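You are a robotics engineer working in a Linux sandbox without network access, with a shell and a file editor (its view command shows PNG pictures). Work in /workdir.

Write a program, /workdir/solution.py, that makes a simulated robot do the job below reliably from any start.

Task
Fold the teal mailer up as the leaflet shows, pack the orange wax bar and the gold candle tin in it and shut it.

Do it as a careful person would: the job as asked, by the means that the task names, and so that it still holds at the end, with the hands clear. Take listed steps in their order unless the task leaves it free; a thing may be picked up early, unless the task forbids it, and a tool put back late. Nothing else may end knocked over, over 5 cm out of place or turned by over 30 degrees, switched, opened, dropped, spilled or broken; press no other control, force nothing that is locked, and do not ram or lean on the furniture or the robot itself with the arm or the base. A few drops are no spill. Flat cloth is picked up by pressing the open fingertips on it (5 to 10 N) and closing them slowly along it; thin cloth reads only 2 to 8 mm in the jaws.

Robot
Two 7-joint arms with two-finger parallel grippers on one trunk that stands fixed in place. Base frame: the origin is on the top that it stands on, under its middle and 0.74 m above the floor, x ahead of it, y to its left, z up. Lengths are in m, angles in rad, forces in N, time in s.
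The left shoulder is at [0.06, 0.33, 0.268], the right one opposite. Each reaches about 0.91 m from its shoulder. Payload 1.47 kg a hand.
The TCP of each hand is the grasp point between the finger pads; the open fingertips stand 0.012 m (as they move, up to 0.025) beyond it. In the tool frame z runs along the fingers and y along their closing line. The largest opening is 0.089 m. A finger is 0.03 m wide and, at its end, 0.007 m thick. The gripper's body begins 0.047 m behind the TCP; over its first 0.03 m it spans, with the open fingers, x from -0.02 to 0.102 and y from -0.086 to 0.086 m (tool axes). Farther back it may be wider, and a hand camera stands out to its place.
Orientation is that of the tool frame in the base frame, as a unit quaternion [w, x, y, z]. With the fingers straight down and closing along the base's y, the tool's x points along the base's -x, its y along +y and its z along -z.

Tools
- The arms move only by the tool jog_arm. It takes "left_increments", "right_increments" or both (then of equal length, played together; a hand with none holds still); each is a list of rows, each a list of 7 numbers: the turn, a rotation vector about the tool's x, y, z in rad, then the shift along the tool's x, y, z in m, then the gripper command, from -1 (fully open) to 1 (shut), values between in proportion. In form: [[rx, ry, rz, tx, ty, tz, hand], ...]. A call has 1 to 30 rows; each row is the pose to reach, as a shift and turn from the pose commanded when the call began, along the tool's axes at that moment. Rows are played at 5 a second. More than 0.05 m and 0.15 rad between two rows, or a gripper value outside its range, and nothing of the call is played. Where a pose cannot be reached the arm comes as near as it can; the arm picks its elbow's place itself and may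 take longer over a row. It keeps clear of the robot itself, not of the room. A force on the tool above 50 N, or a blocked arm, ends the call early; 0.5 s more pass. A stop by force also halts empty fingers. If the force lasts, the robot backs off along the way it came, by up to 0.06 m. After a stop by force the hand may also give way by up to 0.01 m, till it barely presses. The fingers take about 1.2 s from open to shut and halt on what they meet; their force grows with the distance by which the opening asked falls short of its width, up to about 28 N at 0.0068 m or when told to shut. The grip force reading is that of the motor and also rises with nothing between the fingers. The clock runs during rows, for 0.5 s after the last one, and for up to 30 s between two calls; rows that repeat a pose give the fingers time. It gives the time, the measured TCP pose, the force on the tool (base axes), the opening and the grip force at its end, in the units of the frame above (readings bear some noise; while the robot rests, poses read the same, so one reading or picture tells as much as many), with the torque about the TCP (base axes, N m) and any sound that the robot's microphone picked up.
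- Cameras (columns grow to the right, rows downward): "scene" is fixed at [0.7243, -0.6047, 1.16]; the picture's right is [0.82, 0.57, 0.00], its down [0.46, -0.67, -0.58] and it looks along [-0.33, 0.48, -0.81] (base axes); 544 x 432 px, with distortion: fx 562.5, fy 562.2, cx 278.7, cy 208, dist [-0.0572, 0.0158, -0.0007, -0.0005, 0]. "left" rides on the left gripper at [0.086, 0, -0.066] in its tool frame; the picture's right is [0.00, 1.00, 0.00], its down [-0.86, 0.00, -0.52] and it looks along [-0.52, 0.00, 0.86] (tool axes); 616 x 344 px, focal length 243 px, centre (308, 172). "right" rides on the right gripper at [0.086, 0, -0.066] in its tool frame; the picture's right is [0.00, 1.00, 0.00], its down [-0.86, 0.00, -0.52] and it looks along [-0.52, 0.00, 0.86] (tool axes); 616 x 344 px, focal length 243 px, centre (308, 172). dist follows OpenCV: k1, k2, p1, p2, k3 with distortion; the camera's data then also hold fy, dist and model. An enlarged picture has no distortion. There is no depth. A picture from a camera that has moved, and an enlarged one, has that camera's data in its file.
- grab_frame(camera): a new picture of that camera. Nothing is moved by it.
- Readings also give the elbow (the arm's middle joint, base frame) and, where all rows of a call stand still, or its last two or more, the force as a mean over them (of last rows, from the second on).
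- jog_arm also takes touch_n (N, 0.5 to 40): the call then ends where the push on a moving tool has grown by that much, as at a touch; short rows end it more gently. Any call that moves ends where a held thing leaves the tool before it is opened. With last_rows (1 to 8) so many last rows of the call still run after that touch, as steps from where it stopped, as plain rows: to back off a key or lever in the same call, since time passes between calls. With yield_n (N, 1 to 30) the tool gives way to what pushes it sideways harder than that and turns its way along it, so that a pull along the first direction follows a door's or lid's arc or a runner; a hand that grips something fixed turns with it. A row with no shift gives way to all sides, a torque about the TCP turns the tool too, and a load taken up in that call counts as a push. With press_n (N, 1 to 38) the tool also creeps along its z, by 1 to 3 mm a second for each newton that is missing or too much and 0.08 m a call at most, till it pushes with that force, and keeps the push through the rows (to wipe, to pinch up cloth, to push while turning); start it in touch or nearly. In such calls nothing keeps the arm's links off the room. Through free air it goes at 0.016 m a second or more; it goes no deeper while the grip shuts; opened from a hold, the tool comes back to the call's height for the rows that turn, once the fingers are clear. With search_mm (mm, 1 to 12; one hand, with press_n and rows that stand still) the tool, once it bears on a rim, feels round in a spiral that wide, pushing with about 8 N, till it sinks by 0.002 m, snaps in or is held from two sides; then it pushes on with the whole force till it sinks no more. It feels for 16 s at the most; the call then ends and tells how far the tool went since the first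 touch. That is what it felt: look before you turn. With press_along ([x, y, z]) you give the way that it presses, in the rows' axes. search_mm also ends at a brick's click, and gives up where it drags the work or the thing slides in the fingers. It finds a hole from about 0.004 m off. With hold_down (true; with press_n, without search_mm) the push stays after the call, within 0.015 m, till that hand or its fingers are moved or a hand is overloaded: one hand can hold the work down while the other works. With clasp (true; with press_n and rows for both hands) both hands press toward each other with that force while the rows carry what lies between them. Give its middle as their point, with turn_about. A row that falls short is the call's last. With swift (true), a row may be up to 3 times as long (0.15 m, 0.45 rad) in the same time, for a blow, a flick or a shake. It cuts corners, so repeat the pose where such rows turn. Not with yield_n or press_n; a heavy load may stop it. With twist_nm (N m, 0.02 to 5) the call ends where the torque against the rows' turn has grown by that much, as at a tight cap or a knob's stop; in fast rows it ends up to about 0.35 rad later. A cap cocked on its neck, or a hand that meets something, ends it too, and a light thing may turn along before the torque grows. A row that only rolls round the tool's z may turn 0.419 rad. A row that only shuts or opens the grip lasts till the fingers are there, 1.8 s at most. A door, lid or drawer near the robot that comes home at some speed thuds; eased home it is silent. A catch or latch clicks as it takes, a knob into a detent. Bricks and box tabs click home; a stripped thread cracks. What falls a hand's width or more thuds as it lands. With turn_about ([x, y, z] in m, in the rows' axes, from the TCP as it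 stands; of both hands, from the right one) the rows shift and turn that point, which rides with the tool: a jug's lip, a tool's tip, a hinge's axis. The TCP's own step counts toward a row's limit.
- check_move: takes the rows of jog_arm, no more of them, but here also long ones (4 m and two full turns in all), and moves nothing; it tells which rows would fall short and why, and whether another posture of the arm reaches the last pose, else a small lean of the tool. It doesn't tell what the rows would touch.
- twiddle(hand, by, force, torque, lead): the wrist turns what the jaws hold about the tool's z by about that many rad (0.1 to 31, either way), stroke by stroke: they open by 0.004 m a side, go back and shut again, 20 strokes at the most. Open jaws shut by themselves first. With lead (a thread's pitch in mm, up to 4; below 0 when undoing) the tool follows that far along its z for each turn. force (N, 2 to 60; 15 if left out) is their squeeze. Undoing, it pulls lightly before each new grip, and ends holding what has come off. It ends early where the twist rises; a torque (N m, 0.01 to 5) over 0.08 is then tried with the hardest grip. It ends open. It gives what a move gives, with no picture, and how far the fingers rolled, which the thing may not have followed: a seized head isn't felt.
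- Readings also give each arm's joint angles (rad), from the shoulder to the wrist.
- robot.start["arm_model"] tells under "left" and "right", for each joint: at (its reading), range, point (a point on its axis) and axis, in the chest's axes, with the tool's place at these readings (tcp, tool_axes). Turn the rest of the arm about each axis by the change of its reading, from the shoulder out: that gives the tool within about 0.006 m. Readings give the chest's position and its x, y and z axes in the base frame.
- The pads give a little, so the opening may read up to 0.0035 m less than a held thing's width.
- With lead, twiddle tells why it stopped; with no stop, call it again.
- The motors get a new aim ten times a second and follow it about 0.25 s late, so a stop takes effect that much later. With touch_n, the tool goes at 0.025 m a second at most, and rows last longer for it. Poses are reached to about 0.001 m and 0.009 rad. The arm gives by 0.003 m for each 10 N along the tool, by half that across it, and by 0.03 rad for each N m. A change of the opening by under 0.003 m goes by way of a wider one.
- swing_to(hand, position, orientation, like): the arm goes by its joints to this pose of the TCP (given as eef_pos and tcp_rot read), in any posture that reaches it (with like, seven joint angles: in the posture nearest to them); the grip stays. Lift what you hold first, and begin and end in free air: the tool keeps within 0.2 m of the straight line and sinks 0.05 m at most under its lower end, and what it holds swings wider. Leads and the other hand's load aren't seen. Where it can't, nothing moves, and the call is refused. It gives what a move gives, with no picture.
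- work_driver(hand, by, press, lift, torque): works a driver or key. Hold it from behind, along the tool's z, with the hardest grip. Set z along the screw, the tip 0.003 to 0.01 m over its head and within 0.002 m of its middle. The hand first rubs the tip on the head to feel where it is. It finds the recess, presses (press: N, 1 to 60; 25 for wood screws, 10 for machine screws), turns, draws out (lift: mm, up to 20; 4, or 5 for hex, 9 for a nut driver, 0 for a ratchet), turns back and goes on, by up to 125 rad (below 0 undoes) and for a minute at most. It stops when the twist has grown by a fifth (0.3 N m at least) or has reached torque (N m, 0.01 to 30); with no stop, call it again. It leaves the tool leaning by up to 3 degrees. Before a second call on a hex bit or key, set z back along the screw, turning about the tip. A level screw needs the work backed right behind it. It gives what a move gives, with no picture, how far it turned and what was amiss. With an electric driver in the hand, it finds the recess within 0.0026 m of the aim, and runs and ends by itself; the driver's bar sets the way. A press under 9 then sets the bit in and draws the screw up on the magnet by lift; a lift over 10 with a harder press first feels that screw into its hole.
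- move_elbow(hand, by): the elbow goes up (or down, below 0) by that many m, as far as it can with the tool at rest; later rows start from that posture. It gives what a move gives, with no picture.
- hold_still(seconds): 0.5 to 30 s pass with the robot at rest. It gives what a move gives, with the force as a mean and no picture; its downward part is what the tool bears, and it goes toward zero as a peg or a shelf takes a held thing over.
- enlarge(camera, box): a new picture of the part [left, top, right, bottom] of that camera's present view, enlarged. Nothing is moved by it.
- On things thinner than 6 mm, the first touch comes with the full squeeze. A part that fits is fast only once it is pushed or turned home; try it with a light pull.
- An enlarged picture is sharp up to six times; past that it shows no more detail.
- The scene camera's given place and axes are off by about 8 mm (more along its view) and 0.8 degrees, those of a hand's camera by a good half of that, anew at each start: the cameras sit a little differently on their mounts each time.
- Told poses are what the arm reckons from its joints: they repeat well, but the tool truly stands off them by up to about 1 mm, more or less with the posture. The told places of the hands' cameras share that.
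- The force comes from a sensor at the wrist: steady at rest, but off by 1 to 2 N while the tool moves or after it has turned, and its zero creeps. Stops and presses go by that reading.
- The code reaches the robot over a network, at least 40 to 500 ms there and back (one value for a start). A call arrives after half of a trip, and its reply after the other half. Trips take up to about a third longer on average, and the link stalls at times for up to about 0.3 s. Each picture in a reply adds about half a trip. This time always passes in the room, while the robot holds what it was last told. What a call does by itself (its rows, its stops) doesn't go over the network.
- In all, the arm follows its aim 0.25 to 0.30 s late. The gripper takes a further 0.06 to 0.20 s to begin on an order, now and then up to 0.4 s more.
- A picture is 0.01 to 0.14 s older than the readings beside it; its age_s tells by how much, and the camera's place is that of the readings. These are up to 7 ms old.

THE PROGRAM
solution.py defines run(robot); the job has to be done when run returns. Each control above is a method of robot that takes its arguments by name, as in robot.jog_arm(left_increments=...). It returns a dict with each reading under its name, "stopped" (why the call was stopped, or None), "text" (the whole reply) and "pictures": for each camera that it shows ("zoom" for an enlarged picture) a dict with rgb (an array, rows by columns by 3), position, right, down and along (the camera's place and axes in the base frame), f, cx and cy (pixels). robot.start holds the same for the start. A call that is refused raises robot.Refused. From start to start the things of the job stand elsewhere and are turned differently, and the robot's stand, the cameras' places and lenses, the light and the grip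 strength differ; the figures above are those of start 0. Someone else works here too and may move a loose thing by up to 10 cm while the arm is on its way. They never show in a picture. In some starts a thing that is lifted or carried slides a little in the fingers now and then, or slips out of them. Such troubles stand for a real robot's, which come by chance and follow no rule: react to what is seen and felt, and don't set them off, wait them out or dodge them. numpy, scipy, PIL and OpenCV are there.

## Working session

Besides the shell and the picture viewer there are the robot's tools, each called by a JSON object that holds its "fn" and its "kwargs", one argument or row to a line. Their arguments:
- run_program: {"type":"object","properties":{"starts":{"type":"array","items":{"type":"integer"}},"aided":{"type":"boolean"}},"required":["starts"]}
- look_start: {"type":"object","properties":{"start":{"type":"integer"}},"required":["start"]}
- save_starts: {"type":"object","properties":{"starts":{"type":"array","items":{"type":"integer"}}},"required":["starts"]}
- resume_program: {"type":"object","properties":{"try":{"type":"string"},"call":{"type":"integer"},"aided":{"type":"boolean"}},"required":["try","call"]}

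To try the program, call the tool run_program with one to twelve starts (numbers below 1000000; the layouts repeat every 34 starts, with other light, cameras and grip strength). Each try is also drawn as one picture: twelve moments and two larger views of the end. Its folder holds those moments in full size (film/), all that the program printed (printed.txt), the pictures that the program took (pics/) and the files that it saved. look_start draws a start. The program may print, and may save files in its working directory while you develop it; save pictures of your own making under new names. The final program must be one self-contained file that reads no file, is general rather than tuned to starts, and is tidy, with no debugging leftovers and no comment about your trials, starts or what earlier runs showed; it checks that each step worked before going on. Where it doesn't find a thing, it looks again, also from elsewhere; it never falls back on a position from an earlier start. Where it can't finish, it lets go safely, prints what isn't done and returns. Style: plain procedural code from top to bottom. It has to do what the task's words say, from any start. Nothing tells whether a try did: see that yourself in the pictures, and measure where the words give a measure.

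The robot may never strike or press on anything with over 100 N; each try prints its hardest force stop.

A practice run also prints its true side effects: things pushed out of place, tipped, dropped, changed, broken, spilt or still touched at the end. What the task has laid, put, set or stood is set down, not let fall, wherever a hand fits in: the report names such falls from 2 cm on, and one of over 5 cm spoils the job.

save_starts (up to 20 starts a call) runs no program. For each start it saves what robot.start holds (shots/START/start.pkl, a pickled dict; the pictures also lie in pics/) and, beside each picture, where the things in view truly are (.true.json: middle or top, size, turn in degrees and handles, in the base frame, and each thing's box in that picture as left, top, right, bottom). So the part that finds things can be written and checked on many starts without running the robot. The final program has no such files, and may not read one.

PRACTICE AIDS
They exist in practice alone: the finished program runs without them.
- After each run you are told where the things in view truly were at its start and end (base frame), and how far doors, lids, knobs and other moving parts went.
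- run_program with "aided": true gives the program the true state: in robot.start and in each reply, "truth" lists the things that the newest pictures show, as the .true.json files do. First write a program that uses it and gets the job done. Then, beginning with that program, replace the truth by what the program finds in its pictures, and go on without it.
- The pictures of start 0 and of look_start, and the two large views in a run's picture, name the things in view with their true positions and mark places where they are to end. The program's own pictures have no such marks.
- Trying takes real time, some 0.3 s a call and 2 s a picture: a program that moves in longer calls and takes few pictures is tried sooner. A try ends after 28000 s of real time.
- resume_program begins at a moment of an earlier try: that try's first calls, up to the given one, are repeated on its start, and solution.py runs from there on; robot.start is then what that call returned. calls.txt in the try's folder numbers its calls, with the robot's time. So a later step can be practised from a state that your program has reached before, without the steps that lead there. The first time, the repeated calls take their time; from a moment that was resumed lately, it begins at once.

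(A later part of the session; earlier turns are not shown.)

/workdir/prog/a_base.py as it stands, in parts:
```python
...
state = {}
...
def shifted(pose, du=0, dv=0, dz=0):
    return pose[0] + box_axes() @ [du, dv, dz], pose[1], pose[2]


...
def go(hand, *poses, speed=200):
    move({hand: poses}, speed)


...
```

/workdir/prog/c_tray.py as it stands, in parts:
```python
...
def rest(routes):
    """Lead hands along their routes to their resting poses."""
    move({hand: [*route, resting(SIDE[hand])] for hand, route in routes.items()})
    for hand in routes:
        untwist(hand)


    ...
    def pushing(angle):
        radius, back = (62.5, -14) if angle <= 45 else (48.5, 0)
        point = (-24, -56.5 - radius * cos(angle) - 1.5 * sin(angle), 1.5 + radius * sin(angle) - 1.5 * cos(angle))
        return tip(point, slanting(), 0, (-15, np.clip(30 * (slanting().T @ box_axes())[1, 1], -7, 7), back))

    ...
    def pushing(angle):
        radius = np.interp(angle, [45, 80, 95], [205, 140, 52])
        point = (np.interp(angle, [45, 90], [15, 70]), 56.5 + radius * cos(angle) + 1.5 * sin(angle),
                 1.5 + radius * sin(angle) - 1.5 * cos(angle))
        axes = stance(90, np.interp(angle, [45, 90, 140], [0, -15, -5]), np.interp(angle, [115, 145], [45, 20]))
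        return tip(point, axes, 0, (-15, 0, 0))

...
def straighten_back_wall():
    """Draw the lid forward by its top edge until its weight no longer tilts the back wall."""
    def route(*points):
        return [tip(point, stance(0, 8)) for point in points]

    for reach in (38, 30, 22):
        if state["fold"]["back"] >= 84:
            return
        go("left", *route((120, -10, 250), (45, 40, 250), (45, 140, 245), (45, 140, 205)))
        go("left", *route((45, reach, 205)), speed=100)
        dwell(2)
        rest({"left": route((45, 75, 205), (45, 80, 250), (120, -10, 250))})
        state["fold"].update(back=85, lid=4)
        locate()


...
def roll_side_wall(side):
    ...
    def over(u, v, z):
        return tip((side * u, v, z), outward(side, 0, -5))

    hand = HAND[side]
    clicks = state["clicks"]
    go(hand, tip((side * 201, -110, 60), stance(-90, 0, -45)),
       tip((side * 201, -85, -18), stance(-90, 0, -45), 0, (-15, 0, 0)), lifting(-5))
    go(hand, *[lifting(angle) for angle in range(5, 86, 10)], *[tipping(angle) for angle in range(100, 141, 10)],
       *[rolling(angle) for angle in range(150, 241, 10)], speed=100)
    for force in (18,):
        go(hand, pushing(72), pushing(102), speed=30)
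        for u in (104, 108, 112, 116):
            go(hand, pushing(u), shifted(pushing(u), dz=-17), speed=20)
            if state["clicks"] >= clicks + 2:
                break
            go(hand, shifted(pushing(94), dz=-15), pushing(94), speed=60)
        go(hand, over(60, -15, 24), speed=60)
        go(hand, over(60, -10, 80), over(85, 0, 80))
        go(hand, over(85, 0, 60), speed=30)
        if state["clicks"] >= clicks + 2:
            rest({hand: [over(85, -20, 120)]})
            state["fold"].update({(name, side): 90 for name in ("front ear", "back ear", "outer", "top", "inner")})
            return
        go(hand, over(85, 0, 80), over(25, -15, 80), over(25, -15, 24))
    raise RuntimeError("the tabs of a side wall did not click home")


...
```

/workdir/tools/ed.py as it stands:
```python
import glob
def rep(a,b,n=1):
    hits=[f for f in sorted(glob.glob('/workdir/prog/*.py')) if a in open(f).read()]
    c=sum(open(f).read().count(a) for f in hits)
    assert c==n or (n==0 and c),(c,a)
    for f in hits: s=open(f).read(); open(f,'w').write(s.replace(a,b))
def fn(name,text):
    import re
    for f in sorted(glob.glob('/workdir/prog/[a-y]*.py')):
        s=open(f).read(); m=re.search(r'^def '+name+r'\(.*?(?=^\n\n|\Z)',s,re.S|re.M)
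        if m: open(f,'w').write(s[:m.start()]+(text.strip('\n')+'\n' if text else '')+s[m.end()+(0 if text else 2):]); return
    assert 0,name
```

```bash
cd /workdir && grep -l "click" runs/*/log.jsonl 2>/dev/null | head -20; grep -n "def " src/steps.py; sed -n '/def side/,/^def /p' src/steps.py | head -80
```

```text
runs/034_start5/log.jsonl
runs/036_start5/log.jsonl
1:def drag(x,y,speed=0.05,depth=2.5):
9:def front_wall():
13:    def face(a,r): return (-22,-56.5-r*cos(a)-1.5*sin(a),1.5+r*sin(a)-1.5*cos(a)),(0,-sin(a),-cos(a))
15:    def push(a):
24:def pinch_front(h,u):
28:def press(h,force=22):
34:def where(h,x=0,y=0):
36:def overfold(h,s,push,goal):
44:def about(pose,point,axis,deg):
46:def carry(h,x,y,yaw):
49:def back_wall(edge,y):
52:    def tilt(pose,t,v=-58): return about(pose,W(0,v,0),D(1,0,0),t)
53:    def face(a,r): return (15,56.5+r*cos(a)+1.5*sin(a),1.5+r*sin(a)-1.5*cos(a)),(0,sin(a),-cos(a))
55:    def held(): return P(35,-56.5,28,O(0),0)
56:    def under(): return tilt(P(*face(45,205)[0],R,0,-15),-32)
63:def back_wall2():
64:    def tilt(pose,t,v=-58): return about(pose,W(0,v,0),D(1,0,0),t)
65:    def face(a,r): return (np.interp(a,[45,90],[15,70]),56.5+r*cos(a)+1.5*sin(a),1.5+r*sin(a)-1.5*cos(a))
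69:    def push(a):
79:def ears(h,s):
80:    def pt(e,a,r): return (s*(94.9+r*cos(a)+1.5*sin(a)),e*(58.5-r*sin(a)+1.5*cos(a)),30 if e<0 else 22),(s*sin(a),e*cos(a),0)
81:    def side(cam): return cam if s>0 else -180-cam
82:    def front(a): return touch(*pt(-1,a,np.interp(a,[0,90],[40,32])),O(side(np.interp(a,[60,140],[0,-50])),s*12,-12))
83:    def back(a):
86:    def up(p,du,dv,dz): return (p[0]+D(du,dv,dz)*np.linalg.norm([du,dv,dz])/1000,p[1],p[2])
93:def upright(h,s):
98:def side_wall(h,s):
99:    def lift(a): return P(s*(98+105*cos(a)+8*sin(a)),-54.5,1.5+105*sin(a)-1.5*cos(a),O(-90,0,-45),0,-15,0,-16)
100:    def tip(b): return P(s*(95+44*cos(b)+11*sin(b)),-54.5,64.5+44*sin(b)-8*cos(b),O(-90,0,-45),0,np.interp(b,[90,120],[-15,1]),0,np.interp(b,[90,120],[-16,0]))
101:    def roll(b):
114:def hold(h,s):
118:def release(h):
120:def follow(h,q,p,R):
125:def clearance(h,q,others=()):
137:def stage(lean=15): return P(200,-5,100,O(-90,0,-lean),85)
138:def grasps(c,yaw,round_,others=(),hands=HANDS):
155:def corner(p,n,R):
158:def hold_flap(h,s):
161:def wing(h,s,goal=140):
162:    def push(w): return corner((s*(87.2+42*cos(w)+1.5*sin(w)),60.5-42*sin(w)+1.5*cos(w),130),(s*sin(w),cos(w),0),O(90-90*s,s*15,np.interp(w,[30,120],[0,-22])))
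167:def crease_flap(h,goal=100):
172:def cup(e,phi,u=10,gap=46):
    def side(cam): return cam if s>0 else -180-cam
    def front(a): return touch(*pt(-1,a,np.interp(a,[0,90],[40,32])),O(side(np.interp(a,[60,140],[0,-50])),s*12,-12))
    def back(a):
        d=np.interp(a,[20,110],[0,-85]); l=np.tan(np.radians(np.interp(a,[20,110],[38,25])))
        return touch(*pt(1,a,np.interp(a,[0,90],[44,32])),O(side(d),s*np.degrees(np.arctan(l*cos(d))),np.degrees(np.arctan(l*sin(d)))))
    def up(p,du,dv,dz): return (p[0]+D(du,dv,dz)*np.linalg.norm([du,dv,dz])/1000,p[1],p[2])
    go(h,up(front(-45),0,0,45),front(-45))
    go(h,*[front(a) for a in range(-30,151,10)],speed=0.1); wait(4)
    go(h,*[front(a) for a in range(140,69,-10)],up(front(65),0,0,50))
    go(h,P(s*185,40,80,back(0)[1]),up(back(-40),s*45,0,5),back(-40))
    go(h,*[back(a) for a in range(-30,151,10)],speed=0.1); wait(4)
    go(h,*[back(a) for a in range(140,69,-10)],up(back(65),s*20,-20,50))
def upright(h,s):
def side_wall(h,s):
    def lift(a): return P(s*(98+105*cos(a)+8*sin(a)),-54.5,1.5+105*sin(a)-1.5*cos(a),O(-90,0,-45),0,-15,0,-16)
    def tip(b): return P(s*(95+44*cos(b)+11*sin(b)),-54.5,64.5+44*sin(b)-8*cos(b),O(-90,0,-45),0,np.interp(b,[90,120],[-15,1]),0,np.interp(b,[90,120],[-16,0]))
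    def roll(b):
        k=np.interp(b,[150,190],[0,1]); r=np.interp(b,[150,230],[44,50])
        R=O(-90+s*90*k,-s*np.interp(b,[200,250],[0,8]),-45+40*k)
        return touch((s*(95+r*cos(b)+5*sin(b)),-45+30*k,64.5+r*sin(b)-5*cos(b)),(s*sin(b),0,-cos(b)),R)
    go(h,P(s*201,-110,60,O(-90,0,-45)),P(s*201,-85,-18,O(-90,0,-45),0,-15),lift(-5))
    go(h,*[lift(b) for b in range(5,86,10)],*[tip(b) for b in range(100,141,10)],speed=0.1)
    go(h,*[roll(b) for b in range(150,241,10)],speed=0.1)
    R=O(90-90*s,-s*8,-5)
    go(h,P(s*72,-15,21,R,0,15),P(s*102,-15,25,R,0,15),speed=0.03)
    R=O(90-90*s,0,-5)
    go(h,P(s*60,-15,24,R),P(s*60,-10,80,R),P(s*85,0,80,R))
    go(h,P(s*85,0,60,R),speed=0.03)
    go(h,P(s*85,-20,120,R))
def hold(h,s):
```

```bash
cd /workdir && for r in 034 036; do echo "## $r"; cut -c1-240 runs/${r}_start5/say.txt | tail -42; done; python - <<'P'
import json
for l in open('/workdir/runs/034_start5/log.jsonl'):
    d=json.loads(l)
    if 'click' in d['r']['text']: print(d['n'],[x for x in d['r']['text'].split('\n') if 'click' in x]); 
    t=d['r'].get('truth')
if t:
    for x in t: print(x)
P
```

```text
## 034
94 198.1  l e(-1.0 0.2 0.5) Fl(-0.2 0.8 -0.4) Fr(2.5 -0.7 -0.4) | F=90 B=85 rfe=90 rbe=90 ro=90 rt=78 ri=101 lid=4 M367,-150,2 90  
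95 200.0  l e(-0.3 0.3 0.3) Fl(-0.6 0.3 0.7) Fr(2.8 -0.9 -0.5) | F=90 B=85 rfe=90 rbe=90 ro=90 rt=80 ri=99 lid=4 M367,-150,2 90  ['click, click']
96 200.9  l e(-0.8 0.5 2.0) Fl(0.3 0.3 3.7) Fr(2.7 -0.7 -0.6) | F=90 B=85 rfe=90 rbe=90 ro=90 rt=80 ri=99 lid=4 M367,-150,2 90  
97 201.8  l e(-1.0 0.3 3.6) Fl(1.2 2.2 7.9) Fr(2.5 -0.8 -0.7) | F=90 B=85 rfe=90 rbe=90 ro=90 rt=80 ri=99 lid=4 M367,-150,2 90  
98 202.8  l e(-1.2 0.3 5.2) Fl(1.5 2.2 10.9) Fr(2.4 -0.8 -0.5) | F=90 B=85 rfe=90 rbe=90 ro=90 rt=83 ri=96 lid=4 M367,-150,2 90  
99 203.8  l e(-0.4 1.1 -0.3) Fl(-0.1 0.8 -1.1) Fr(2.2 -1.2 -0.4) | F=90 B=85 rfe=90 rbe=90 ro=90 rt=84 ri=96 lid=4 M367,-150,2 90  
100 209.3  l e(0.3 0.7 -0.2) Fl(0.1 0.8 -0.7) Fr(2.3 -0.6 -0.6) | F=90 B=85 rfe=90 rbe=90 ro=90 rt=84 ri=96 lid=4 M367,-150,2 90  
## 036
(-94.5 -15.9 28.0) (41.4 -54.1 29.2)
121 264.3  r e(6.8 -1.0 2.8) r(20.6 -7.0 5.3) Fl(-14.3 2.6 -2.1) Fr(16.6 -2.2 1.4) | F=90 B=85 lfe=90 lbe=90 lo=90 lt=69 li=110 M366,-59,2 91 t1  
(-98.8 -16.2 28.0) (42.0 -54.1 29.0)
122 265.2  r e(7.9 -1.2 2.7) r(24.9 -8.4 6.6) Fl(-16.8 1.9 -2.2) Fr(19.5 -2.2 0.8) | F=90 B=85 lfe=90 lbe=90 lo=90 lt=71 li=109 M366,-61,3 91 t1  
(-101.6 -16.5 28.3) (40.7 -54.3 29.3)
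123 266.1  r e(10.0 -1.3 3.4) r(27.9 -11.0 9.5) Fl(-19.3 1.9 -2.4) Fr(22.2 -2.3 0.8) | F=90 B=85 lfe=90 lbe=90 lo=90 lt=72 li=108 M366,-63,3 91 t1  
(-103.4 -16.7 29.4) (38.8 -54.1 29.9)
124 267.0  r e(11.2 -1.8 3.8) r(30.8 -10.8 12.2) Fl(-22.7 2.4 -2.9) Fr(25.9 -2.6 0.4) | F=90 B=85 lfe=90 lbe=90 lo=90 lt=72 li=108 M366,-66,4 91 t1  
(-106.2 -17.3 30.3) (36.7 -53.5 30.1)
125 268.5  r e(-1.0 0.5 -0.5) Fl(-0.1 0.6 -0.4) Fr(2.2 -1.0 -1.0) | F=90 B=85 lfe=90 lbe=90 lo=90 lt=77 li=102 M367,-51,2 90  
126 269.8  r e(-1.0 1.1 0.1) Fl(-0.3 0.9 -0.2) Fr(2.1 -1.1 -0.6) | F=90 B=85? lfe=90 lbe=90 lo=90 lt=77 li=102 lid=4 M366,-51,2 90  
127 271.4  r e(0.7 0.4 6.0) Fl(-0.2 1.0 -0.6) Fr(2.3 3.7 13.9) | F=90 B=85? lfe=90 lbe=90 lo=90 lt=86 li=94 lid=4 M367,-51,2 90  ['click, click']
128 272.5  r e(-1.8 0.8 -0.1) Fl(-0.3 1.1 -0.5) Fr(2.4 -1.5 -0.5) | F=90 B=85? lfe=90 lbe=90 lo=90 lt=86 li=94 lid=4 M367,-51,2 90  
129 274.0  l e(-0.3 0.4 -0.3) g2.9 Fl(-0.5 0.7 -0.5) Fr(2.8 -1.2 -0.7) | F=90 B=85 lfe=90 lbe=90? lo=90 lt=86 li=94 lid=4? M320,-51,2 90  
130 275.3  l e(-0.4 0.4 -0.7) Fl(-0.5 1.1 -0.6) Fr(2.9 -1.3 -0.7) | F=90 B=85 lfe=90 lbe=90? lo=90 lt=86 li=94 lid=4? M320,-51,2 90  
131 276.8  l e(-0.2 1.3 -0.1) Fl(-0.4 1.6 -0.8) Fr(3.0 -1.0 -0.9) | F=90 B=85? lfe=90 lbe=90 lo=90 lt=86 li=94 lid=4 M320,-51,2 90  
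95 ['heard: click, click']
{'name': 'teal mailer', 'centre': [0.367, -0.15, 0.002], 'size': [0.196, 0.113, 0.003], 'yaw': 90.0, 'tilt': 0, 'foot_top_z': [0.0, 0.003], 'n': 101}
{'name': 'orange wax bar', 'centre': [0.118, 0.197, 0.009], 'size': [0.09, 0.042, 0.017], 'yaw': -126.0, 'tilt': 0, 'foot_top_z': [0.0, 0.017], 'n': 101}
{'name': 'teal mailer inside', 'top': [0.363, -0.15, 0.003], 'size': [0.152, 0.086], 'yaw': 90.0, 'n': 101}
{'name': 'gold candle tin', 'centre': [0.239, 0.288, 0.01], 'size': [0.054, 0.054, 0.02], 'yaw': 115.0, 'tilt': 0, 'foot_top_z': [0.0, 0.021], 'n': 101}
{'name': 'teal mailer right wall top', 'centre': [0.367, -0.054, 0.065], 'moves': 'turns', 'axis': [1.0, 0.0, 0.0], 'pivot': [0.367, -0.051, 0.065], 'now': 83.7, 'shut_open': [90.0, 0.0], 'n': 101}
{'name': 'teal mailer front wall', 'centre': [0.424, -0.15, 0.033], 'moves': 'turns', 'axis': [0.0, -1.0, 0.0], 'pivot': [0.424, -0.15, 0.002], 'now': 89.9, 'shut_open': [90.0, 0.0], 'n': 101}
{'name': 'teal mailer left front ear', 'centre': [0.43, -0.269, 0.032], 'handles': [[0.434, -0.288, 0.028]], 'moves': 'turns', 'axis': [0.0, 0.0, -1.0], 'pivot': [0.424, -0.244, 0.034], 'now': -13.1, 'shut_open': [90.0, 0.0], 'n': 101}
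{'name': 'teal mailer right lid wing', 'centre': [0.305, -0.039, 0.12], 'handles': [[0.305, -0.017, 0.131]], 'moves': 'turns', 'axis': [0.01, 0.0, -1.0], 'pivot': [0.304, -0.063, 0.118], 'now': 1.2, 'shut_open': [90.0, 0.0], 'n': 101}
{'name': 'teal mailer right inner wall', 'centre': [0.367, -0.058, 0.034], 'handles': [[0.367, -0.059, 0.011]], 'moves': 'turns', 'axis': [1.0, 0.0, 0.0], 'pivot': [0.367, -0.058, 0.065], 'now': 95.6, 'shut_open': [90.0, 0.0], 'n': 101}
{'name': 'teal mailer right outer wall', 'centre': [0.367, -0.051, 0.033], 'moves': 'turns', 'axis': [1.0, 0.0, 0.0], 'pivot': [0.367, -0.051, 0.002], 'now': 89.6, 'shut_open': [90.0, 0.0], 'n': 101}
{'name': 'teal mailer right front ear', 'centre': [0.399, -0.054, 0.032], 'handles': [[0.379, -0.054, 0.028]], 'moves': 'turns', 'axis': [0.0, 0.0, 1.0], 'pivot': [0.424, -0.055, 0.034], 'now': 89.5, 'shut_open': [90.0, 0.0], 'n': 101}
{'name': 'teal mailer right back ear', 'centre': [0.333, -0.055, 0.034], 'handles': [[0.353, -0.054, 0.032]], 'moves': 'turns', 'axis': [0.09, 0.0, -1.0], 'pivot': [0.308, -0.055, 0.034], 'now': 89.5, 'shut_open': [90.0, 0.0], 'n': 101}
{'name': 'teal mailer left outer wall', 'centre': [0.367, -0.28, 0.002], 'moves': 'turns', 'axis': [-1.0, 0.0, 0.0], 'pivot': [0.367, -0.248, 0.002], 'now': 0.6, 'shut_open': [90.0, 0.0], 'n': 101}
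{'name': 'teal mailer lid', 'centre': [0.305, -0.15, 0.119], 'moves': 'turns', 'axis': [0.0, 1.0, 0.0], 'pivot': [0.305, -0.15, 0.064], 'now': 4.3, 'shut_open': [90.0, 0.0], 'n': 101}
{'name': 'teal mailer back wall', 'centre': [0.308, -0.15, 0.033], 'moves': 'turns', 'axis': [0.0, 1.0, 0.0], 'pivot': [0.311, -0.15, 0.002], 'now': 85.1, 'shut_open': [90.0, 0.0], 'n': 101}
{'name': 'teal mailer left wall top', 'centre': [0.367, -0.314, 0.002], 'moves': 'turns', 'axis': [-1.0, 0.0, 0.0], 'pivot': [0.367, -0.311, 0.002], 'now': 0.0, 'shut_open': [90.0, 0.0], 'n': 101}
```

```bash
cd /workdir && cut -c1-200 runs/033_start5/say.txt | tail -14; cut -c1-200 runs/036_start5/say.txt | head -10; cut -c1-200 runs/035_start5/say.txt | tail -8; ls runs/045_start1/pics runs/045_start1/film; tools/s 044 . 200 | grep -A22 "== 4" | head -70
```

```text
80 185.9  l e(-1.2 -1.1 3.3) Fl(2.3 2.5 6.2) Fr(1.3 -1.8 -0.3) | F=90 B=85 rfe=90 rbe=89 ro=89 rt=95 ri=64 lid=4 M368,-150,2 90 t1  
81 186.8  l e(-3.3 -0.6 2.3) Fl(-2.8 1.2 2.3) Fr(4.5 -1.3 -0.7) | F=90 B=85 rfe=90 rbe=89 ro=89 rt=95 ri=65 lid=4 M368,-148,2 90  
82 187.7  l e(-3.7 -0.5 2.0) Fl(-4.7 0.9 0.0) Fr(6.9 -0.9 -0.8) | F=90 B=85 rfe=90 rbe=89 ro=89 rt=95 ri=67 lid=4 M367,-147,2 90  
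83 188.6  l e(-5.4 0.4 1.9) Fl(-8.1 0.4 -0.8) Fr(10.2 0.0 -0.8) | F=90 B=85 rfe=90 rbe=89 ro=89 rt=95 ri=67 lid=4 M367,-145,3 90 t1  
84 189.5  l e(-5.8 0.4 2.4) Fl(-8.2 0.1 -0.4) Fr(11.0 0.1 -0.7) | F=90 B=85 rfe=89 rbe=89 ro=89 rt=87 ri=78 lid=4 M367,-145,2 90  
85 190.4  l e(-6.7 0.6 2.7) Fl(-9.3 -0.0 -0.4) Fr(11.5 0.5 -0.5) | F=90 B=85 rfe=89 rbe=89 ro=89 rt=82 ri=86 lid=4 M367,-144,2 90  
86 191.3  l e(-7.8 0.5 2.5) Fl(-10.5 0.1 -0.2) Fr(12.6 0.0 0.0) | F=90 B=85 rfe=90 rbe=89 ro=89 rt=77 ri=93 lid=4 M367,-144,2 90  
87 192.3  l e(-7.5 0.2 2.6) Fl(-10.9 -0.0 0.3) Fr(12.6 -0.3 -0.7) | F=90 B=85 rfe=90 rbe=90 ro=90 rt=71 ri=104 lid=4 M367,-144,2 90  
88 193.2  l e(-7.5 0.4 2.5) Fl(-10.3 0.5 0.1) Fr(12.5 0.1 -0.4) | F=90 B=85 rfe=90 rbe=90 ro=90 rt=71 ri=109 lid=4 M367,-144,2 90  
89 194.1  l e(-9.7 0.5 2.9) r(-19.2 -8.4 -5.4) Fl(-13.1 -0.3 -0.8) Fr(15.3 0.2 -0.7) | F=90 B=85 rfe=90 rbe=90 ro=90 rt=72 ri=108 lid=4 M366,-142,3 90 t1  
92 195.7  l e(-1.0 -0.2 -0.5) Fl(-0.5 0.5 -0.5) Fr(2.3 -0.9 -0.8) | F=90 B=85 rfe=90 rbe=90 ro=90 rt=78 ri=102 lid=4 M367,-150,2 90  
93 197.0  l e(-0.4 0.3 0.4) Fl(0.2 0.6 -1.1) Fr(2.8 -0.8 -0.8) | F=90 B=85 rfe=90 rbe=90 ro=90 rt=78 ri=101 lid=4 M367,-150,2 90  
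(-94.5 -15.9 28.0) (41.4 -54.1 29.2)
121 264.3  r e(6.8 -1.0 2.8) r(20.6 -7.0 5.3) Fl(-14.3 2.6 -2.1) Fr(16.6 -2.2 1.4) | F=90 B=85 lfe=90 lbe=90 lo=90 lt=69 li=110 M366,-59,2 91 t1  
(-98.8 -16.2 28.0) (42.0 -54.1 29.0)
122 265.2  r e(7.9 -1.2 2.7) r(24.9 -8.4 6.6) Fl(-16.8 1.9 -2.2) Fr(19.5 -2.2 0.8) | F=90 B=85 lfe=90 lbe=90 lo=90 lt=71 li=109 M366,-61,3 91 t1  
(-101.6 -16.5 28.3) (40.7 -54.3 29.3)
123 266.1  r e(10.0 -1.3 3.4) r(27.9 -11.0 9.5) Fl(-19.3 1.9 -2.4) Fr(22.2 -2.3 0.8) | F=90 B=85 lfe=90 lbe=90 lo=90 lt=72 li=108 M366,-63,3 91 t1  
(-103.4 -16.7 29.4) (38.8 -54.1 29.9)
124 267.0  r e(11.2 -1.8 3.8) r(30.8 -10.8 12.2) Fl(-22.7 2.4 -2.9) Fr(25.9 -2.6 0.4) | F=90 B=85 lfe=90 lbe=90 lo=90 lt=72 li=108 M366,-66,4 91 t1  
(-106.2 -17.3 30.3) (36.7 -53.5 30.1)
125 268.5  r e(-1.0 0.5 -0.5) Fl(-0.1 0.6 -0.4) Fr(2.2 -1.0 -1.0) | F=90 B=85 lfe=90 lbe=90 lo=90 lt=77 li=102 M367,-51,2 90  
119 261.1  r e(0.0 0.9 0.2) Fl(-1.1 1.6 -0.8) Fr(4.3 -1.5 1.3) (0.6 0.2 0.1 2.4 -0.1 0.7 2.2) | F=90 B=85 lfe=90 lbe=90 lo=90 lt=96 li=52 lid=4 M366,-50,2 90  
120 263.4  r e(7.2 -0.6 3.0) r(20.7 -7.0 6.7) Fl(-14.7 2.4 -1.7) Fr(16.9 -2.6 0.8) (0.5 0.1 0.0 2.4 -0.1 0.7 2.2) | F=90 B=85 lfe=90 lbe=89 lo=89 lt=74 li=97 lid=4? M366,-60,3 91 t1  
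121 265.1  r e(-0.8 1.7 -0.5) Fl(-0.5 0.8 -1.0) Fr(2.8 -0.9 0.1) (0.5 -0.1 0.1 2.5 0.1 0.8 2.1) | F=90 B=85? lfe=89 lbe=84 lo=45 lt=57 li=54 lid=4 M367,-51,2 90  
122 266.6  r e(2.2 -0.1 8.3) Fl(-0.0 0.4 -1.4) Fr(5.9 6.0 17.9) (0.5 -0.1 0.1 2.5 0.1 0.7 2.0) | F=90 B=85? lfe=89 lbe=90 lo=46 lt=54 li=67 lid=4 M367,-51,2 90  
123 267.7  r e(-1.2 0.4 0.1) Fl(-0.2 1.2 -1.0) Fr(2.7 -1.1 -0.3) (0.5 -0.1 0.1 2.4 0.1 0.9 2.0) | F=90 B=85? lfe=89 lbe=84 lo=44 lt=53 li=49 lid=4 M367,-51,2 90  
124 269.2  l e(0.1 0.8 -0.4) g2.9 Fl(-0.4 1.3 -0.5) Fr(2.4 -1.1 -0.7) (0.5 -0.1 0.1 2.4 0.1 0.9 2.0) | F=90 B=86 lfe=89 lbe=84? lo=44 lt=52 li=49 lid=4? M320,-50,2 90  
125 270.5  l e(0.1 0.8 -1.0) Fl(-0.4 1.3 -0.8) Fr(2.5 -1.1 -0.7) (0.5 -0.1 0.1 2.4 0.1 0.9 2.0) | F=90 B=86 lfe=89 lbe=84? lo=44 lt=52 li=49 lid=4? M320,-50,2 90  
126 272.1  l e(-0.2 1.1 0.2) Fl(-0.0 1.1 -0.9) Fr(2.3 -1.0 -0.8) (0.5 -0.1 0.1 2.4 0.1 0.9 2.0) | F=90 B=86? lfe=89 lbe=84 lo=44 lt=52 li=49 lid=4 M320,-50,2 90  
runs/045_start1/film:
00_0s.png
01_22s.png
02_48s.png
03_76s.png
04_98s.png
05_116s.png
06_144s.png
07_175s.png
08_210s.png
09_261s.png
10_312s.png
11_340s.png

runs/045_start1/pics:
193_right.json
193_right.png
195_left.json
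195_left.png
196_right.json
196_right.png
215_left.json
215_left.png
216_right.json
216_right.png
217_scene.json
217_scene.png
== 4 roll_both_side_walls call 161 edge 401.0 F=89 B=86 fe-=70 fe+=69 be-=84 be+=80 M(365 -113 2 70 0) bar(212 272 9 -130 0) tin(283 122 10 -53 0)
162 301s slide_to L R g2.9 | M(368 -135 2 90 0) 
164   fit 0.91 (367.9 -134.6 90.1) d(-0 0 0) err(-0.1 0.4 0.1) back=86 lid=-2
165 306s roll_side_wa L | B=84 
166 312s roll_side_wa L | B=82 fe+=90 be+=90 o+=90 t+=69 i+=20 
167 315s roll_side_wa L | t+=79 i+=69 
168 317s roll_side_wa L e(-6 0 2) Fl(-10 -1 -0) Fr(10 0 0) | t+=70 i+=110 M(369 -130 3 90 1) 
169 318s roll_side_wa L e(-8 -0 2) Fl(-14 -1 -1) Fr(13 1 0) | M(369 -128 3 90 1) 
170 319s roll_side_wa L e(-10 -0 4) Fl(-16 -1 -2) Fr(16 1 1) | M(369 -126 4 90 1) 
171 320s roll_side_wa L e(-12 0 4) Fl(-20 -2 -2) Fr(19 2 1) | M(368 -124 5 90 1) 
172 321s roll_side_wa L | M(369 -135 2 90 1) 
173 322s roll_side_wa L | fe+=87 be+=80 o+=45 t+=44 i+=66 
174 324s roll_side_wa L e(-5 -1 9) Fl(-2 4 14) | be+=88 o+=47 i+=75 
175 326s roll_side_wa L | be+=80 o+=43 i+=63 
176 329s roll_side_wa L e(-3 1 1) | fe+=85 o+=39 M(368 -133 2 90 1) 
177 330s roll_side_wa L e(-4 0 1) | fe+=82 o+=29 t+=42 
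178 331s roll_side_wa L | fe+=71 o+=11 
179 332s roll_side_wa L | fe+=62 o+=7 M(368 -135 2 90 0) 
180 333s roll_side_wa L | fe+=56 
181 334s roll_side_wa L | fe+=51 o+=5 
182 334s roll_side_wa L | fe+=48 
183 336s roll_side_wa L |  
184 338s roll_side_wa L |  
```

```bash
cd /workdir && python - <<'P'
from PIL import Image
d='runs/045_start1/'
ims=[Image.open(d+'pics/215_left.png'),Image.open(d+'pics/216_right.png'),Image.open(d+'film/10_312s.png'),Image.open(d+'film/11_340s.png')]
print([i.size for i in ims])
W=Image.new('RGB',(1600,1100))
W.paste(ims[0].resize((800,447)),(0,0));W.paste(ims[1].resize((800,447)),(800,0))
W.paste(ims[2].resize((800,635)),(0,450));W.paste(ims[3].resize((800,635)),(800,450))
W.save('view/a.png')
P
```

```text
[(616, 344), (616, 344), (640, 400), (640, 400)]
```

View /workdir/view/a.png

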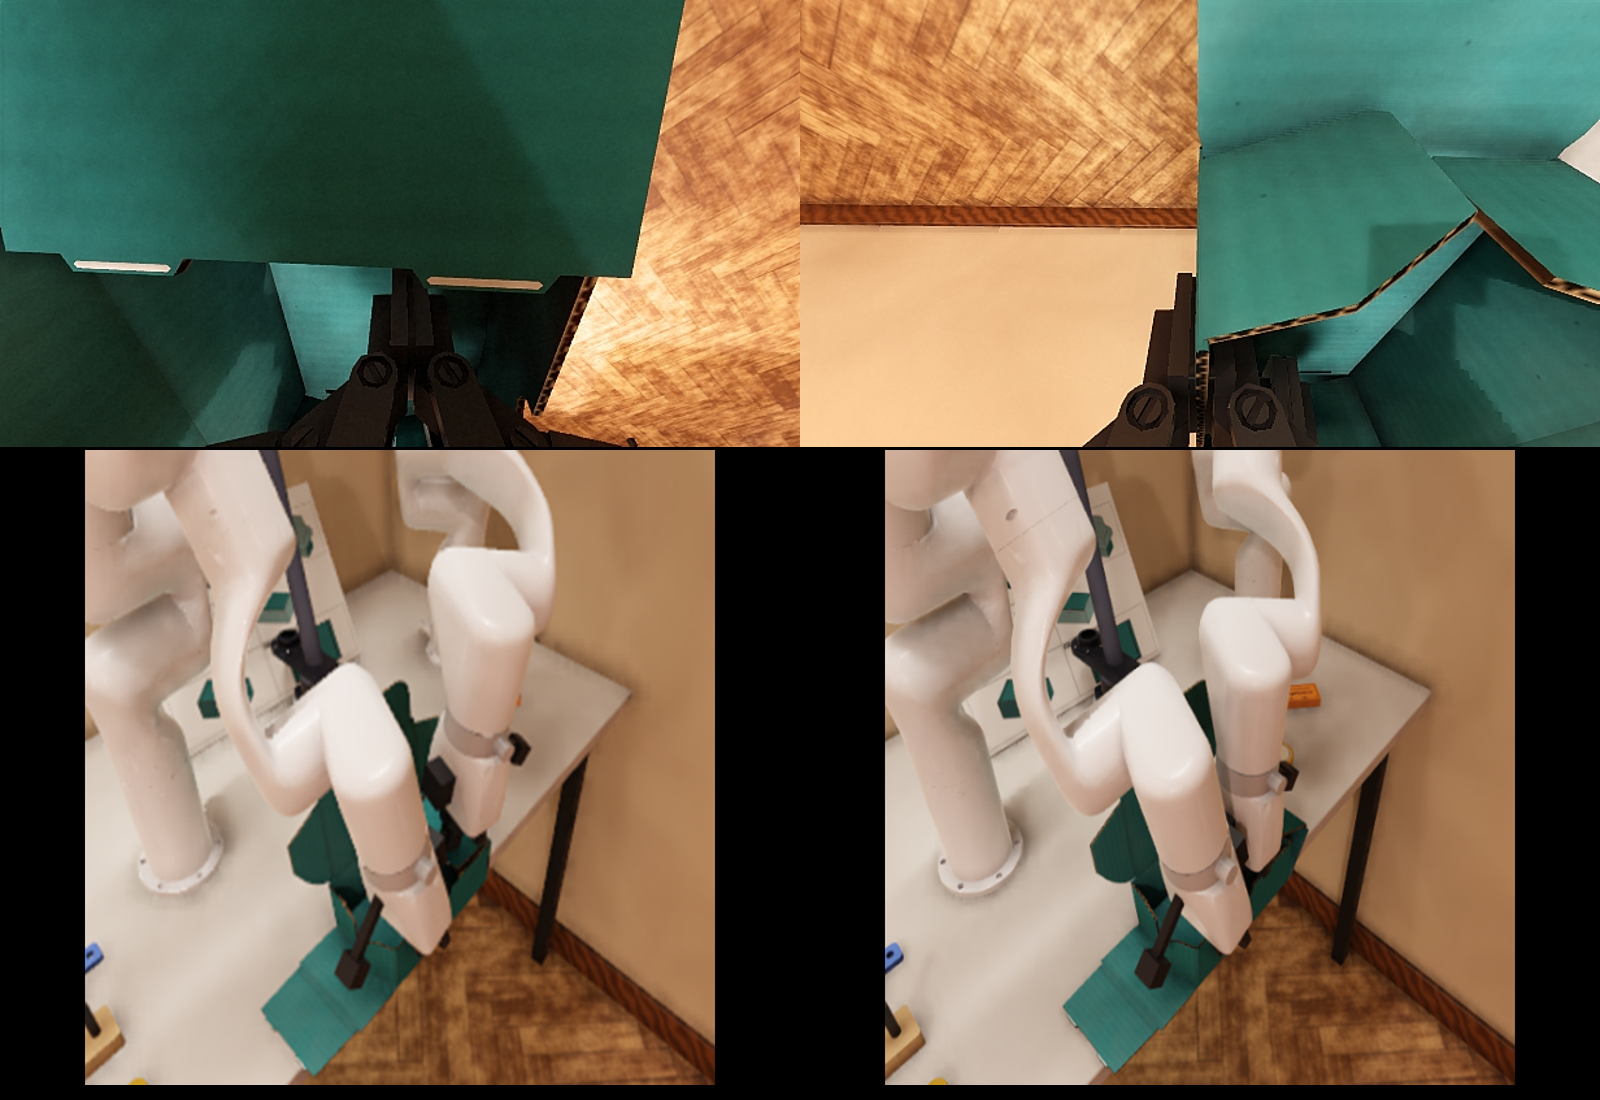

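```bash
cd /workdir && cat > tools/sw.py <<'P'
import json,sys,glob
for run in sys.argv[1:]:
  for d in sorted(glob.glob(f'/workdir/runs/{run}*')):
    print(d)
    for l in open(d+'/log.jsonl'):
        d=json.loads(l); T={t['name'].replace('teal mailer ',''):t for t in d['r'].get('truth') or []}
        out=''
        for s in ('right','left'):
            g=lambda k:T[k]['now'] if k in T else float('nan')
            o,t,i=g(s+' outer wall'),g(s+' wall top'),g(s+' inner wall')
            if o>20 : out+=f" {s[0]} o={o:.1f} t={t:.1f} i={i:.1f} sum={o+t+i:.1f} fe={g(s+' front ear'):.1f} be={g(s+' back ear'):.1f}"
        if out: print(d['n'],f"F={g('front wall'):.1f} B={g('back wall'):.1f}",out,'CLICK'*d['r']['text'].count('click'))
P
python tools/sw.py 045 044_start1/ 033 034 036 | cut -c1-150 | head -70
```

```text
/workdir/runs/045_start1
166 F=89.8 B=81.9  r o=90.1 t=67.4 i=20.9 sum=178.4 fe=89.6 be=89.6 
167 F=89.9 B=82.8  r o=90.1 t=76.6 i=71.9 sum=238.6 fe=89.7 be=89.6 
168 F=89.6 B=83.1  r o=90.0 t=69.6 i=110.4 sum=270.0 fe=89.5 be=89.5 
169 F=89.8 B=83.1  r o=89.9 t=70.9 i=109.1 sum=269.9 fe=89.5 be=89.5 
170 F=89.9 B=83.1  r o=90.0 t=70.6 i=109.4 sum=270.0 fe=89.5 be=89.5 
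171 F=89.9 B=83.1  r o=89.9 t=71.2 i=108.9 sum=270.0 fe=89.5 be=89.5 
172 F=89.9 B=83.1  r o=89.9 t=70.8 i=109.2 sum=269.9 fe=89.5 be=89.5 
173 F=89.9 B=83.1  r o=89.9 t=71.5 i=108.6 sum=270.0 fe=89.5 be=89.5 
174 F=90.0 B=83.0  r o=89.9 t=71.1 i=108.9 sum=269.9 fe=89.5 be=89.5 
175 F=90.0 B=83.0  r o=89.9 t=71.8 i=108.3 sum=270.0 fe=89.5 be=89.5 
176 F=90.1 B=83.0  r o=89.9 t=70.9 i=109.2 sum=270.0 fe=89.6 be=89.5 
177 F=90.0 B=83.0  r o=89.9 t=70.5 i=108.5 sum=268.9 fe=89.5 be=89.5 
178 F=89.9 B=83.0  r o=89.9 t=70.5 i=108.5 sum=268.9 fe=89.5 be=89.5 
179 F=90.0 B=82.9  r o=90.4 t=68.9 i=109.9 sum=269.2 fe=90.0 be=90.1 
180 F=89.6 B=82.5  r o=51.4 t=41.4 i=64.8 sum=157.6 fe=86.6 be=80.7 
181 F=89.6 B=82.5  r o=51.4 t=41.4 i=64.8 sum=157.6 fe=86.6 be=80.7 
182 F=89.6 B=82.5  r o=51.4 t=41.4 i=64.8 sum=157.6 fe=86.6 be=80.7 
183 F=89.6 B=82.5  r o=51.4 t=nan i=64.8 sum=nan fe=86.6 be=80.7 
/workdir/runs/044_start1/calls.txtTraceback (most recent call last):
  File "/workdir/tools/sw.py", line 5, in <module>
    for l in open(d+'/log.jsonl'):
             ~~~~^^^^^^^^^^^^^^^^
NotADirectoryError: [Errno 20] Not a directory: '/workdir/runs/044_start1/calls.txt/log.jsonl'
```

```bash
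cd /workdir && python tools/sw.py 044 033 034 035 036 | cut -c1-150 | head -90
```

```text
/workdir/runs/044_start1
166 F=89.7 B=82.0  r o=90.2 t=68.8 i=20.3 sum=179.3 fe=89.7 be=89.7 
167 F=89.6 B=82.9  r o=90.1 t=78.6 i=69.0 sum=237.7 fe=89.6 be=89.6 
168 F=89.5 B=83.3  r o=90.0 t=69.7 i=110.3 sum=270.0 fe=89.5 be=89.5 
169 F=89.5 B=83.3  r o=90.0 t=69.7 i=110.3 sum=270.0 fe=89.5 be=89.5 
170 F=89.4 B=83.3  r o=90.0 t=69.7 i=110.3 sum=270.0 fe=89.5 be=89.5 
171 F=89.4 B=83.3  r o=89.9 t=69.8 i=110.3 sum=270.0 fe=89.5 be=89.5 
172 F=89.5 B=83.3  r o=89.9 t=69.4 i=109.4 sum=268.7 fe=89.5 be=89.5 
173 F=89.6 B=83.3  r o=45.4 t=44.1 i=66.1 sum=155.6 fe=86.6 be=80.4 
174 F=90.1 B=82.9  r o=47.2 t=44.1 i=75.3 sum=166.6 fe=86.6 be=88.4 
175 F=89.1 B=82.9  r o=43.4 t=42.6 i=63.3 sum=149.3 fe=86.5 be=80.2 
176 F=89.4 B=82.1  r o=39.3 t=42.6 i=63.2 sum=145.1 fe=84.6 be=80.2 
177 F=89.1 B=82.0  r o=28.8 t=42.5 i=63.2 sum=134.5 fe=82.1 be=80.2 
/workdir/runs/044_start13
/workdir/runs/044_start14
/workdir/runs/033_start5
80 F=90.4 B=85.3  r o=89.0 t=95.2 i=64.5 sum=248.7 fe=89.5 be=89.4 
81 F=90.4 B=85.3  r o=89.0 t=95.2 i=64.6 sum=248.8 fe=89.5 be=89.4 
82 F=90.4 B=85.3  r o=89.1 t=95.2 i=66.8 sum=251.1 fe=89.5 be=89.4 
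83 F=90.4 B=85.3  r o=89.1 t=94.9 i=67.1 sum=251.1 fe=89.5 be=89.4 
84 F=90.0 B=85.3  r o=89.0 t=87.2 i=77.9 sum=254.1 fe=89.4 be=89.4 
85 F=89.9 B=85.3  r o=89.0 t=81.8 i=85.9 sum=256.7 fe=89.4 be=89.4 
86 F=89.9 B=85.2  r o=89.1 t=77.2 i=92.9 sum=259.2 fe=89.5 be=89.4 
87 F=89.8 B=85.2  r o=89.6 t=70.8 i=104.0 sum=264.4 fe=89.5 be=89.5 
88 F=89.8 B=85.2  r o=89.9 t=71.4 i=108.7 sum=270.0 fe=89.5 be=89.5 
89 F=89.8 B=85.2  r o=89.9 t=72.0 i=108.1 sum=270.0 fe=89.5 be=89.5 
90 F=89.8 B=85.2  r o=89.9 t=72.1 i=108.1 sum=270.1 fe=89.5 be=89.5 
91 F=89.8 B=85.2  r o=89.9 t=72.2 i=108.0 sum=270.1 fe=89.5 be=89.5 
92 F=89.9 B=85.1  r o=89.7 t=77.5 i=101.7 sum=268.9 fe=89.5 be=89.5 
93 F=89.9 B=85.1  r o=89.7 t=78.1 i=101.1 sum=268.9 fe=89.5 be=89.5 
94 F=89.9 B=85.1  r o=89.7 t=78.1 i=101.1 sum=268.9 fe=89.5 be=89.5 
/workdir/runs/034_start5
94 F=89.8 B=85.1  r o=89.7 t=78.3 i=100.9 sum=268.9 fe=89.5 be=89.5 
95 F=90.0 B=85.1  r o=89.6 t=80.3 i=98.9 sum=268.8 fe=89.5 be=89.5 CLICKCLICK
96 F=90.0 B=85.1  r o=90.0 t=80.4 i=98.9 sum=269.3 fe=89.6 be=89.6 
97 F=90.0 B=85.1  r o=90.4 t=80.4 i=98.8 sum=269.6 fe=90.0 be=90.0 
98 F=90.0 B=85.1  r o=90.4 t=83.3 i=96.0 sum=269.7 fe=90.0 be=90.0 
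99 F=90.0 B=85.1  r o=89.6 t=83.7 i=95.6 sum=268.9 fe=89.5 be=89.5 
100 F=89.9 B=85.1  r o=89.6 t=83.7 i=95.6 sum=268.9 fe=89.5 be=89.5 
101 F=89.9 B=85.1  r o=89.6 t=83.7 i=95.6 sum=268.9 fe=89.5 be=89.5 
/workdir/runs/035_start5
101 F=90.0 B=85.1  r o=89.6 t=83.7 i=95.6 sum=268.9 fe=89.5 be=nan 
102 F=90.0 B=85.1  r o=89.6 t=83.7 i=95.6 sum=268.9 fe=89.5 be=nan 
103 F=90.0 B=85.1  r o=89.6 t=83.7 i=95.6 sum=268.9 fe=89.5 be=nan 
104 F=90.0 B=nan  r o=89.6 t=83.7 i=95.6 sum=268.9 fe=89.5 be=nan 
105 F=90.0 B=85.1  r o=89.6 t=83.7 i=95.6 sum=268.9 fe=89.5 be=89.5 
106 F=90.0 B=85.1  r o=89.6 t=83.7 i=95.6 sum=268.9 fe=89.5 be=89.5 
107 F=90.1 B=85.1  r o=89.6 t=83.7 i=95.6 sum=268.9 fe=89.5 be=89.5 
108 F=90.1 B=85.1  r o=89.6 t=83.7 i=95.6 sum=268.9 fe=89.5 be=89.5 
109 F=90.1 B=85.1  r o=89.6 t=83.7 i=95.6 sum=268.9 fe=89.5 be=89.5 
110 F=90.1 B=85.1  r o=89.6 t=83.7 i=95.6 sum=268.9 fe=89.5 be=89.5 
111 F=90.1 B=85.1  r o=89.6 t=83.7 i=95.6 sum=268.9 fe=89.5 be=89.5 
112 F=90.1 B=85.1  r o=89.6 t=83.7 i=95.6 sum=268.9 fe=89.5 be=89.5 
113 F=90.2 B=85.1  r o=89.6 t=83.7 i=95.6 sum=268.9 fe=89.5 be=89.5 
114 F=90.2 B=85.1  r o=89.6 t=83.7 i=95.6 sum=268.9 fe=89.5 be=89.5 
115 F=90.1 B=85.1  r o=89.6 t=83.7 i=95.6 sum=268.9 fe=89.5 be=89.5 
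116 F=90.1 B=85.1  r o=89.6 t=83.7 i=95.6 sum=268.9 fe=89.5 be=89.5 
117 F=90.1 B=85.1  r o=89.6 t=83.7 i=95.6 sum=268.9 fe=89.5 be=89.5 
118 F=90.1 B=85.1  r o=89.6 t=83.7 i=95.6 sum=268.9 fe=89.5 be=89.5 l o=90.4 t=28.0 i=13.3 sum=131.7 fe=90.0 be=90.1 
119 F=90.0 B=85.3  r o=89.6 t=83.7 i=95.6 sum=268.9 fe=89.5 be=89.5 l o=90.2 t=96.4 i=52.1 sum=238.7 fe=90.2 be=89.7 
120 F=89.8 B=85.4  r o=89.6 t=83.7 i=95.6 sum=268.9 fe=89.5 be=89.5 l o=89.3 t=74.4 i=97.4 sum=261.1 fe=89.5 be=89.4 
121 F=90.0 B=nan  r o=89.6 t=83.7 i=95.6 sum=268.9 fe=89.5 be=89.5 l o=45.2 t=57.0 i=53.8 sum=156.0 fe=89.3 be=83.7 
122 F=90.1 B=nan  r o=89.6 t=83.7 i=95.6 sum=268.9 fe=89.5 be=89.5 l o=46.1 t=54.0 i=66.8 sum=166.9 fe=89.3 be=89.7 
123 F=90.1 B=nan  r o=89.6 t=83.7 i=95.6 sum=268.9 fe=89.5 be=89.5 l o=44.2 t=52.6 i=49.1 sum=145.9 fe=89.3 be=83.7 
124 F=90.2 B=85.6  r o=89.6 t=83.7 i=95.6 sum=268.9 fe=89.5 be=89.5 l o=44.2 t=52.5 i=49.1 sum=145.8 fe=89.3 be=nan 
125 F=90.2 B=85.6  r o=89.6 t=83.7 i=95.6 sum=268.9 fe=89.5 be=89.5 l o=44.2 t=52.5 i=49.1 sum=145.8 fe=89.3 be=nan 
126 F=90.2 B=nan  r o=89.6 t=83.7 i=95.6 sum=268.9 fe=89.5 be=nan l o=44.2 t=52.5 i=49.1 sum=145.8 fe=89.3 be=83.6 
127 F=90.2 B=nan  r o=89.6 t=83.7 i=95.6 sum=268.9 fe=89.5 be=nan l o=44.2 t=52.5 i=49.1 sum=145.8 fe=89.3 be=83.6 
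128 F=90.2 B=nan  r o=89.6 t=83.7 i=95.6 sum=268.9 fe=nan be=nan l o=44.2 t=52.5 i=49.1 sum=145.8 fe=89.3 be=83.6 
/workdir/runs/036_start5
121 F=89.7 B=85.4  r o=89.6 t=83.7 i=95.6 sum=268.9 fe=89.5 be=89.5 l o=89.9 t=69.3 i=109.5 sum=268.7 fe=89.5 be=89.5 
122 F=89.7 B=85.4  r o=89.6 t=83.7 i=95.6 sum=268.9 fe=89.5 be=89.5 l o=89.9 t=71.3 i=108.8 sum=270.0 fe=89.5 be=89.5 
123 F=89.7 B=85.4  r o=89.6 t=83.7 i=95.6 sum=268.9 fe=89.5 be=89.5 l o=89.9 t=71.8 i=108.3 sum=270.0 fe=89.5 be=89.5 
124 F=89.7 B=85.4  r o=89.6 t=83.7 i=95.6 sum=268.9 fe=89.5 be=89.5 l o=89.9 t=72.3 i=107.9 sum=270.1 fe=89.5 be=89.5 
125 F=89.8 B=85.4  r o=89.6 t=83.7 i=95.6 sum=268.9 fe=89.5 be=89.5 l o=89.7 t=76.8 i=102.3 sum=268.8 fe=89.5 be=89.5 
126 F=89.8 B=nan  r o=89.6 t=83.7 i=95.6 sum=268.9 fe=89.5 be=89.5 l o=89.7 t=76.9 i=102.3 sum=268.9 fe=89.5 be=89.5 
127 F=90.0 B=nan  r o=89.6 t=83.7 i=95.6 sum=268.9 fe=89.5 be=89.5 l o=90.4 t=85.6 i=93.7 sum=269.7 fe=90.0 be=90.0 CLICKCLICK
128 F=90.0 B=nan  r o=89.6 t=83.7 i=95.6 sum=268.9 fe=89.5 be=89.5 l o=89.6 t=85.6 i=93.7 sum=268.9 fe=89.5 be=89.5 
129 F=90.0 B=85.4  r o=89.6 t=83.7 i=95.6 sum=268.9 fe=89.5 be=89.5 l o=89.6 t=85.6 i=93.7 sum=268.9 fe=89.5 be=nan 
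130 F=90.0 B=85.4  r o=89.6 t=83.7 i=95.6 sum=268.9 fe=89.5 be=89.5 l o=89.6 t=85.6 i=93.7 sum=268.9 fe=89.5 be=nan 
131 F=90.0 B=nan  r o=89.6 t=83.7 i=95.6 sum=268.9 fe=89.5 be=nan l o=89.6 t=85.6 i=93.7 sum=268.9 fe=89.5 be=89.5 
```

```bash
cd /workdir && python - <<'P'
import sys; sys.path.insert(0,'tools')
from ed import *
s=open('prog/c_tray.py').read()
a=s.index("    for force in (18,):"); b=s.index('    raise RuntimeError("the tabs of a side wall')
s=s[:a]+'''    for force in (18,):
        go(hand, pushing(72), pushing(104), shifted(pushing(104), dz=-10), speed=30)
        go(hand, over(60, -15, 24), speed=60)
        go(hand, over(60, -10, 80), over(85, 0, 80))
        for z in (60, 56, 53):
            go(hand, over(85, 0, z), speed=30)
        if state["clicks"] >= clicks + 2:
            rest({hand: [over(85, -20, 120)]})
            state["fold"].update({(name, side): 90 for name in ("front ear", "back ear", "outer", "top", "inner")})
            return
        go(hand, over(85, 0, 80), over(25, -15, 80), over(25, -15, 24))
'''+s[b:]
open('prog/c_tray.py','w').write(s)
rep('''        if state["fold"]["back"] >= 84:
            return
''','''        if state["fold"]["back"] + state["fold"]["lid"] >= 88:
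            return
''')
P
tools/mk 5 044_start1 4
```

```text
resume at call 161
```

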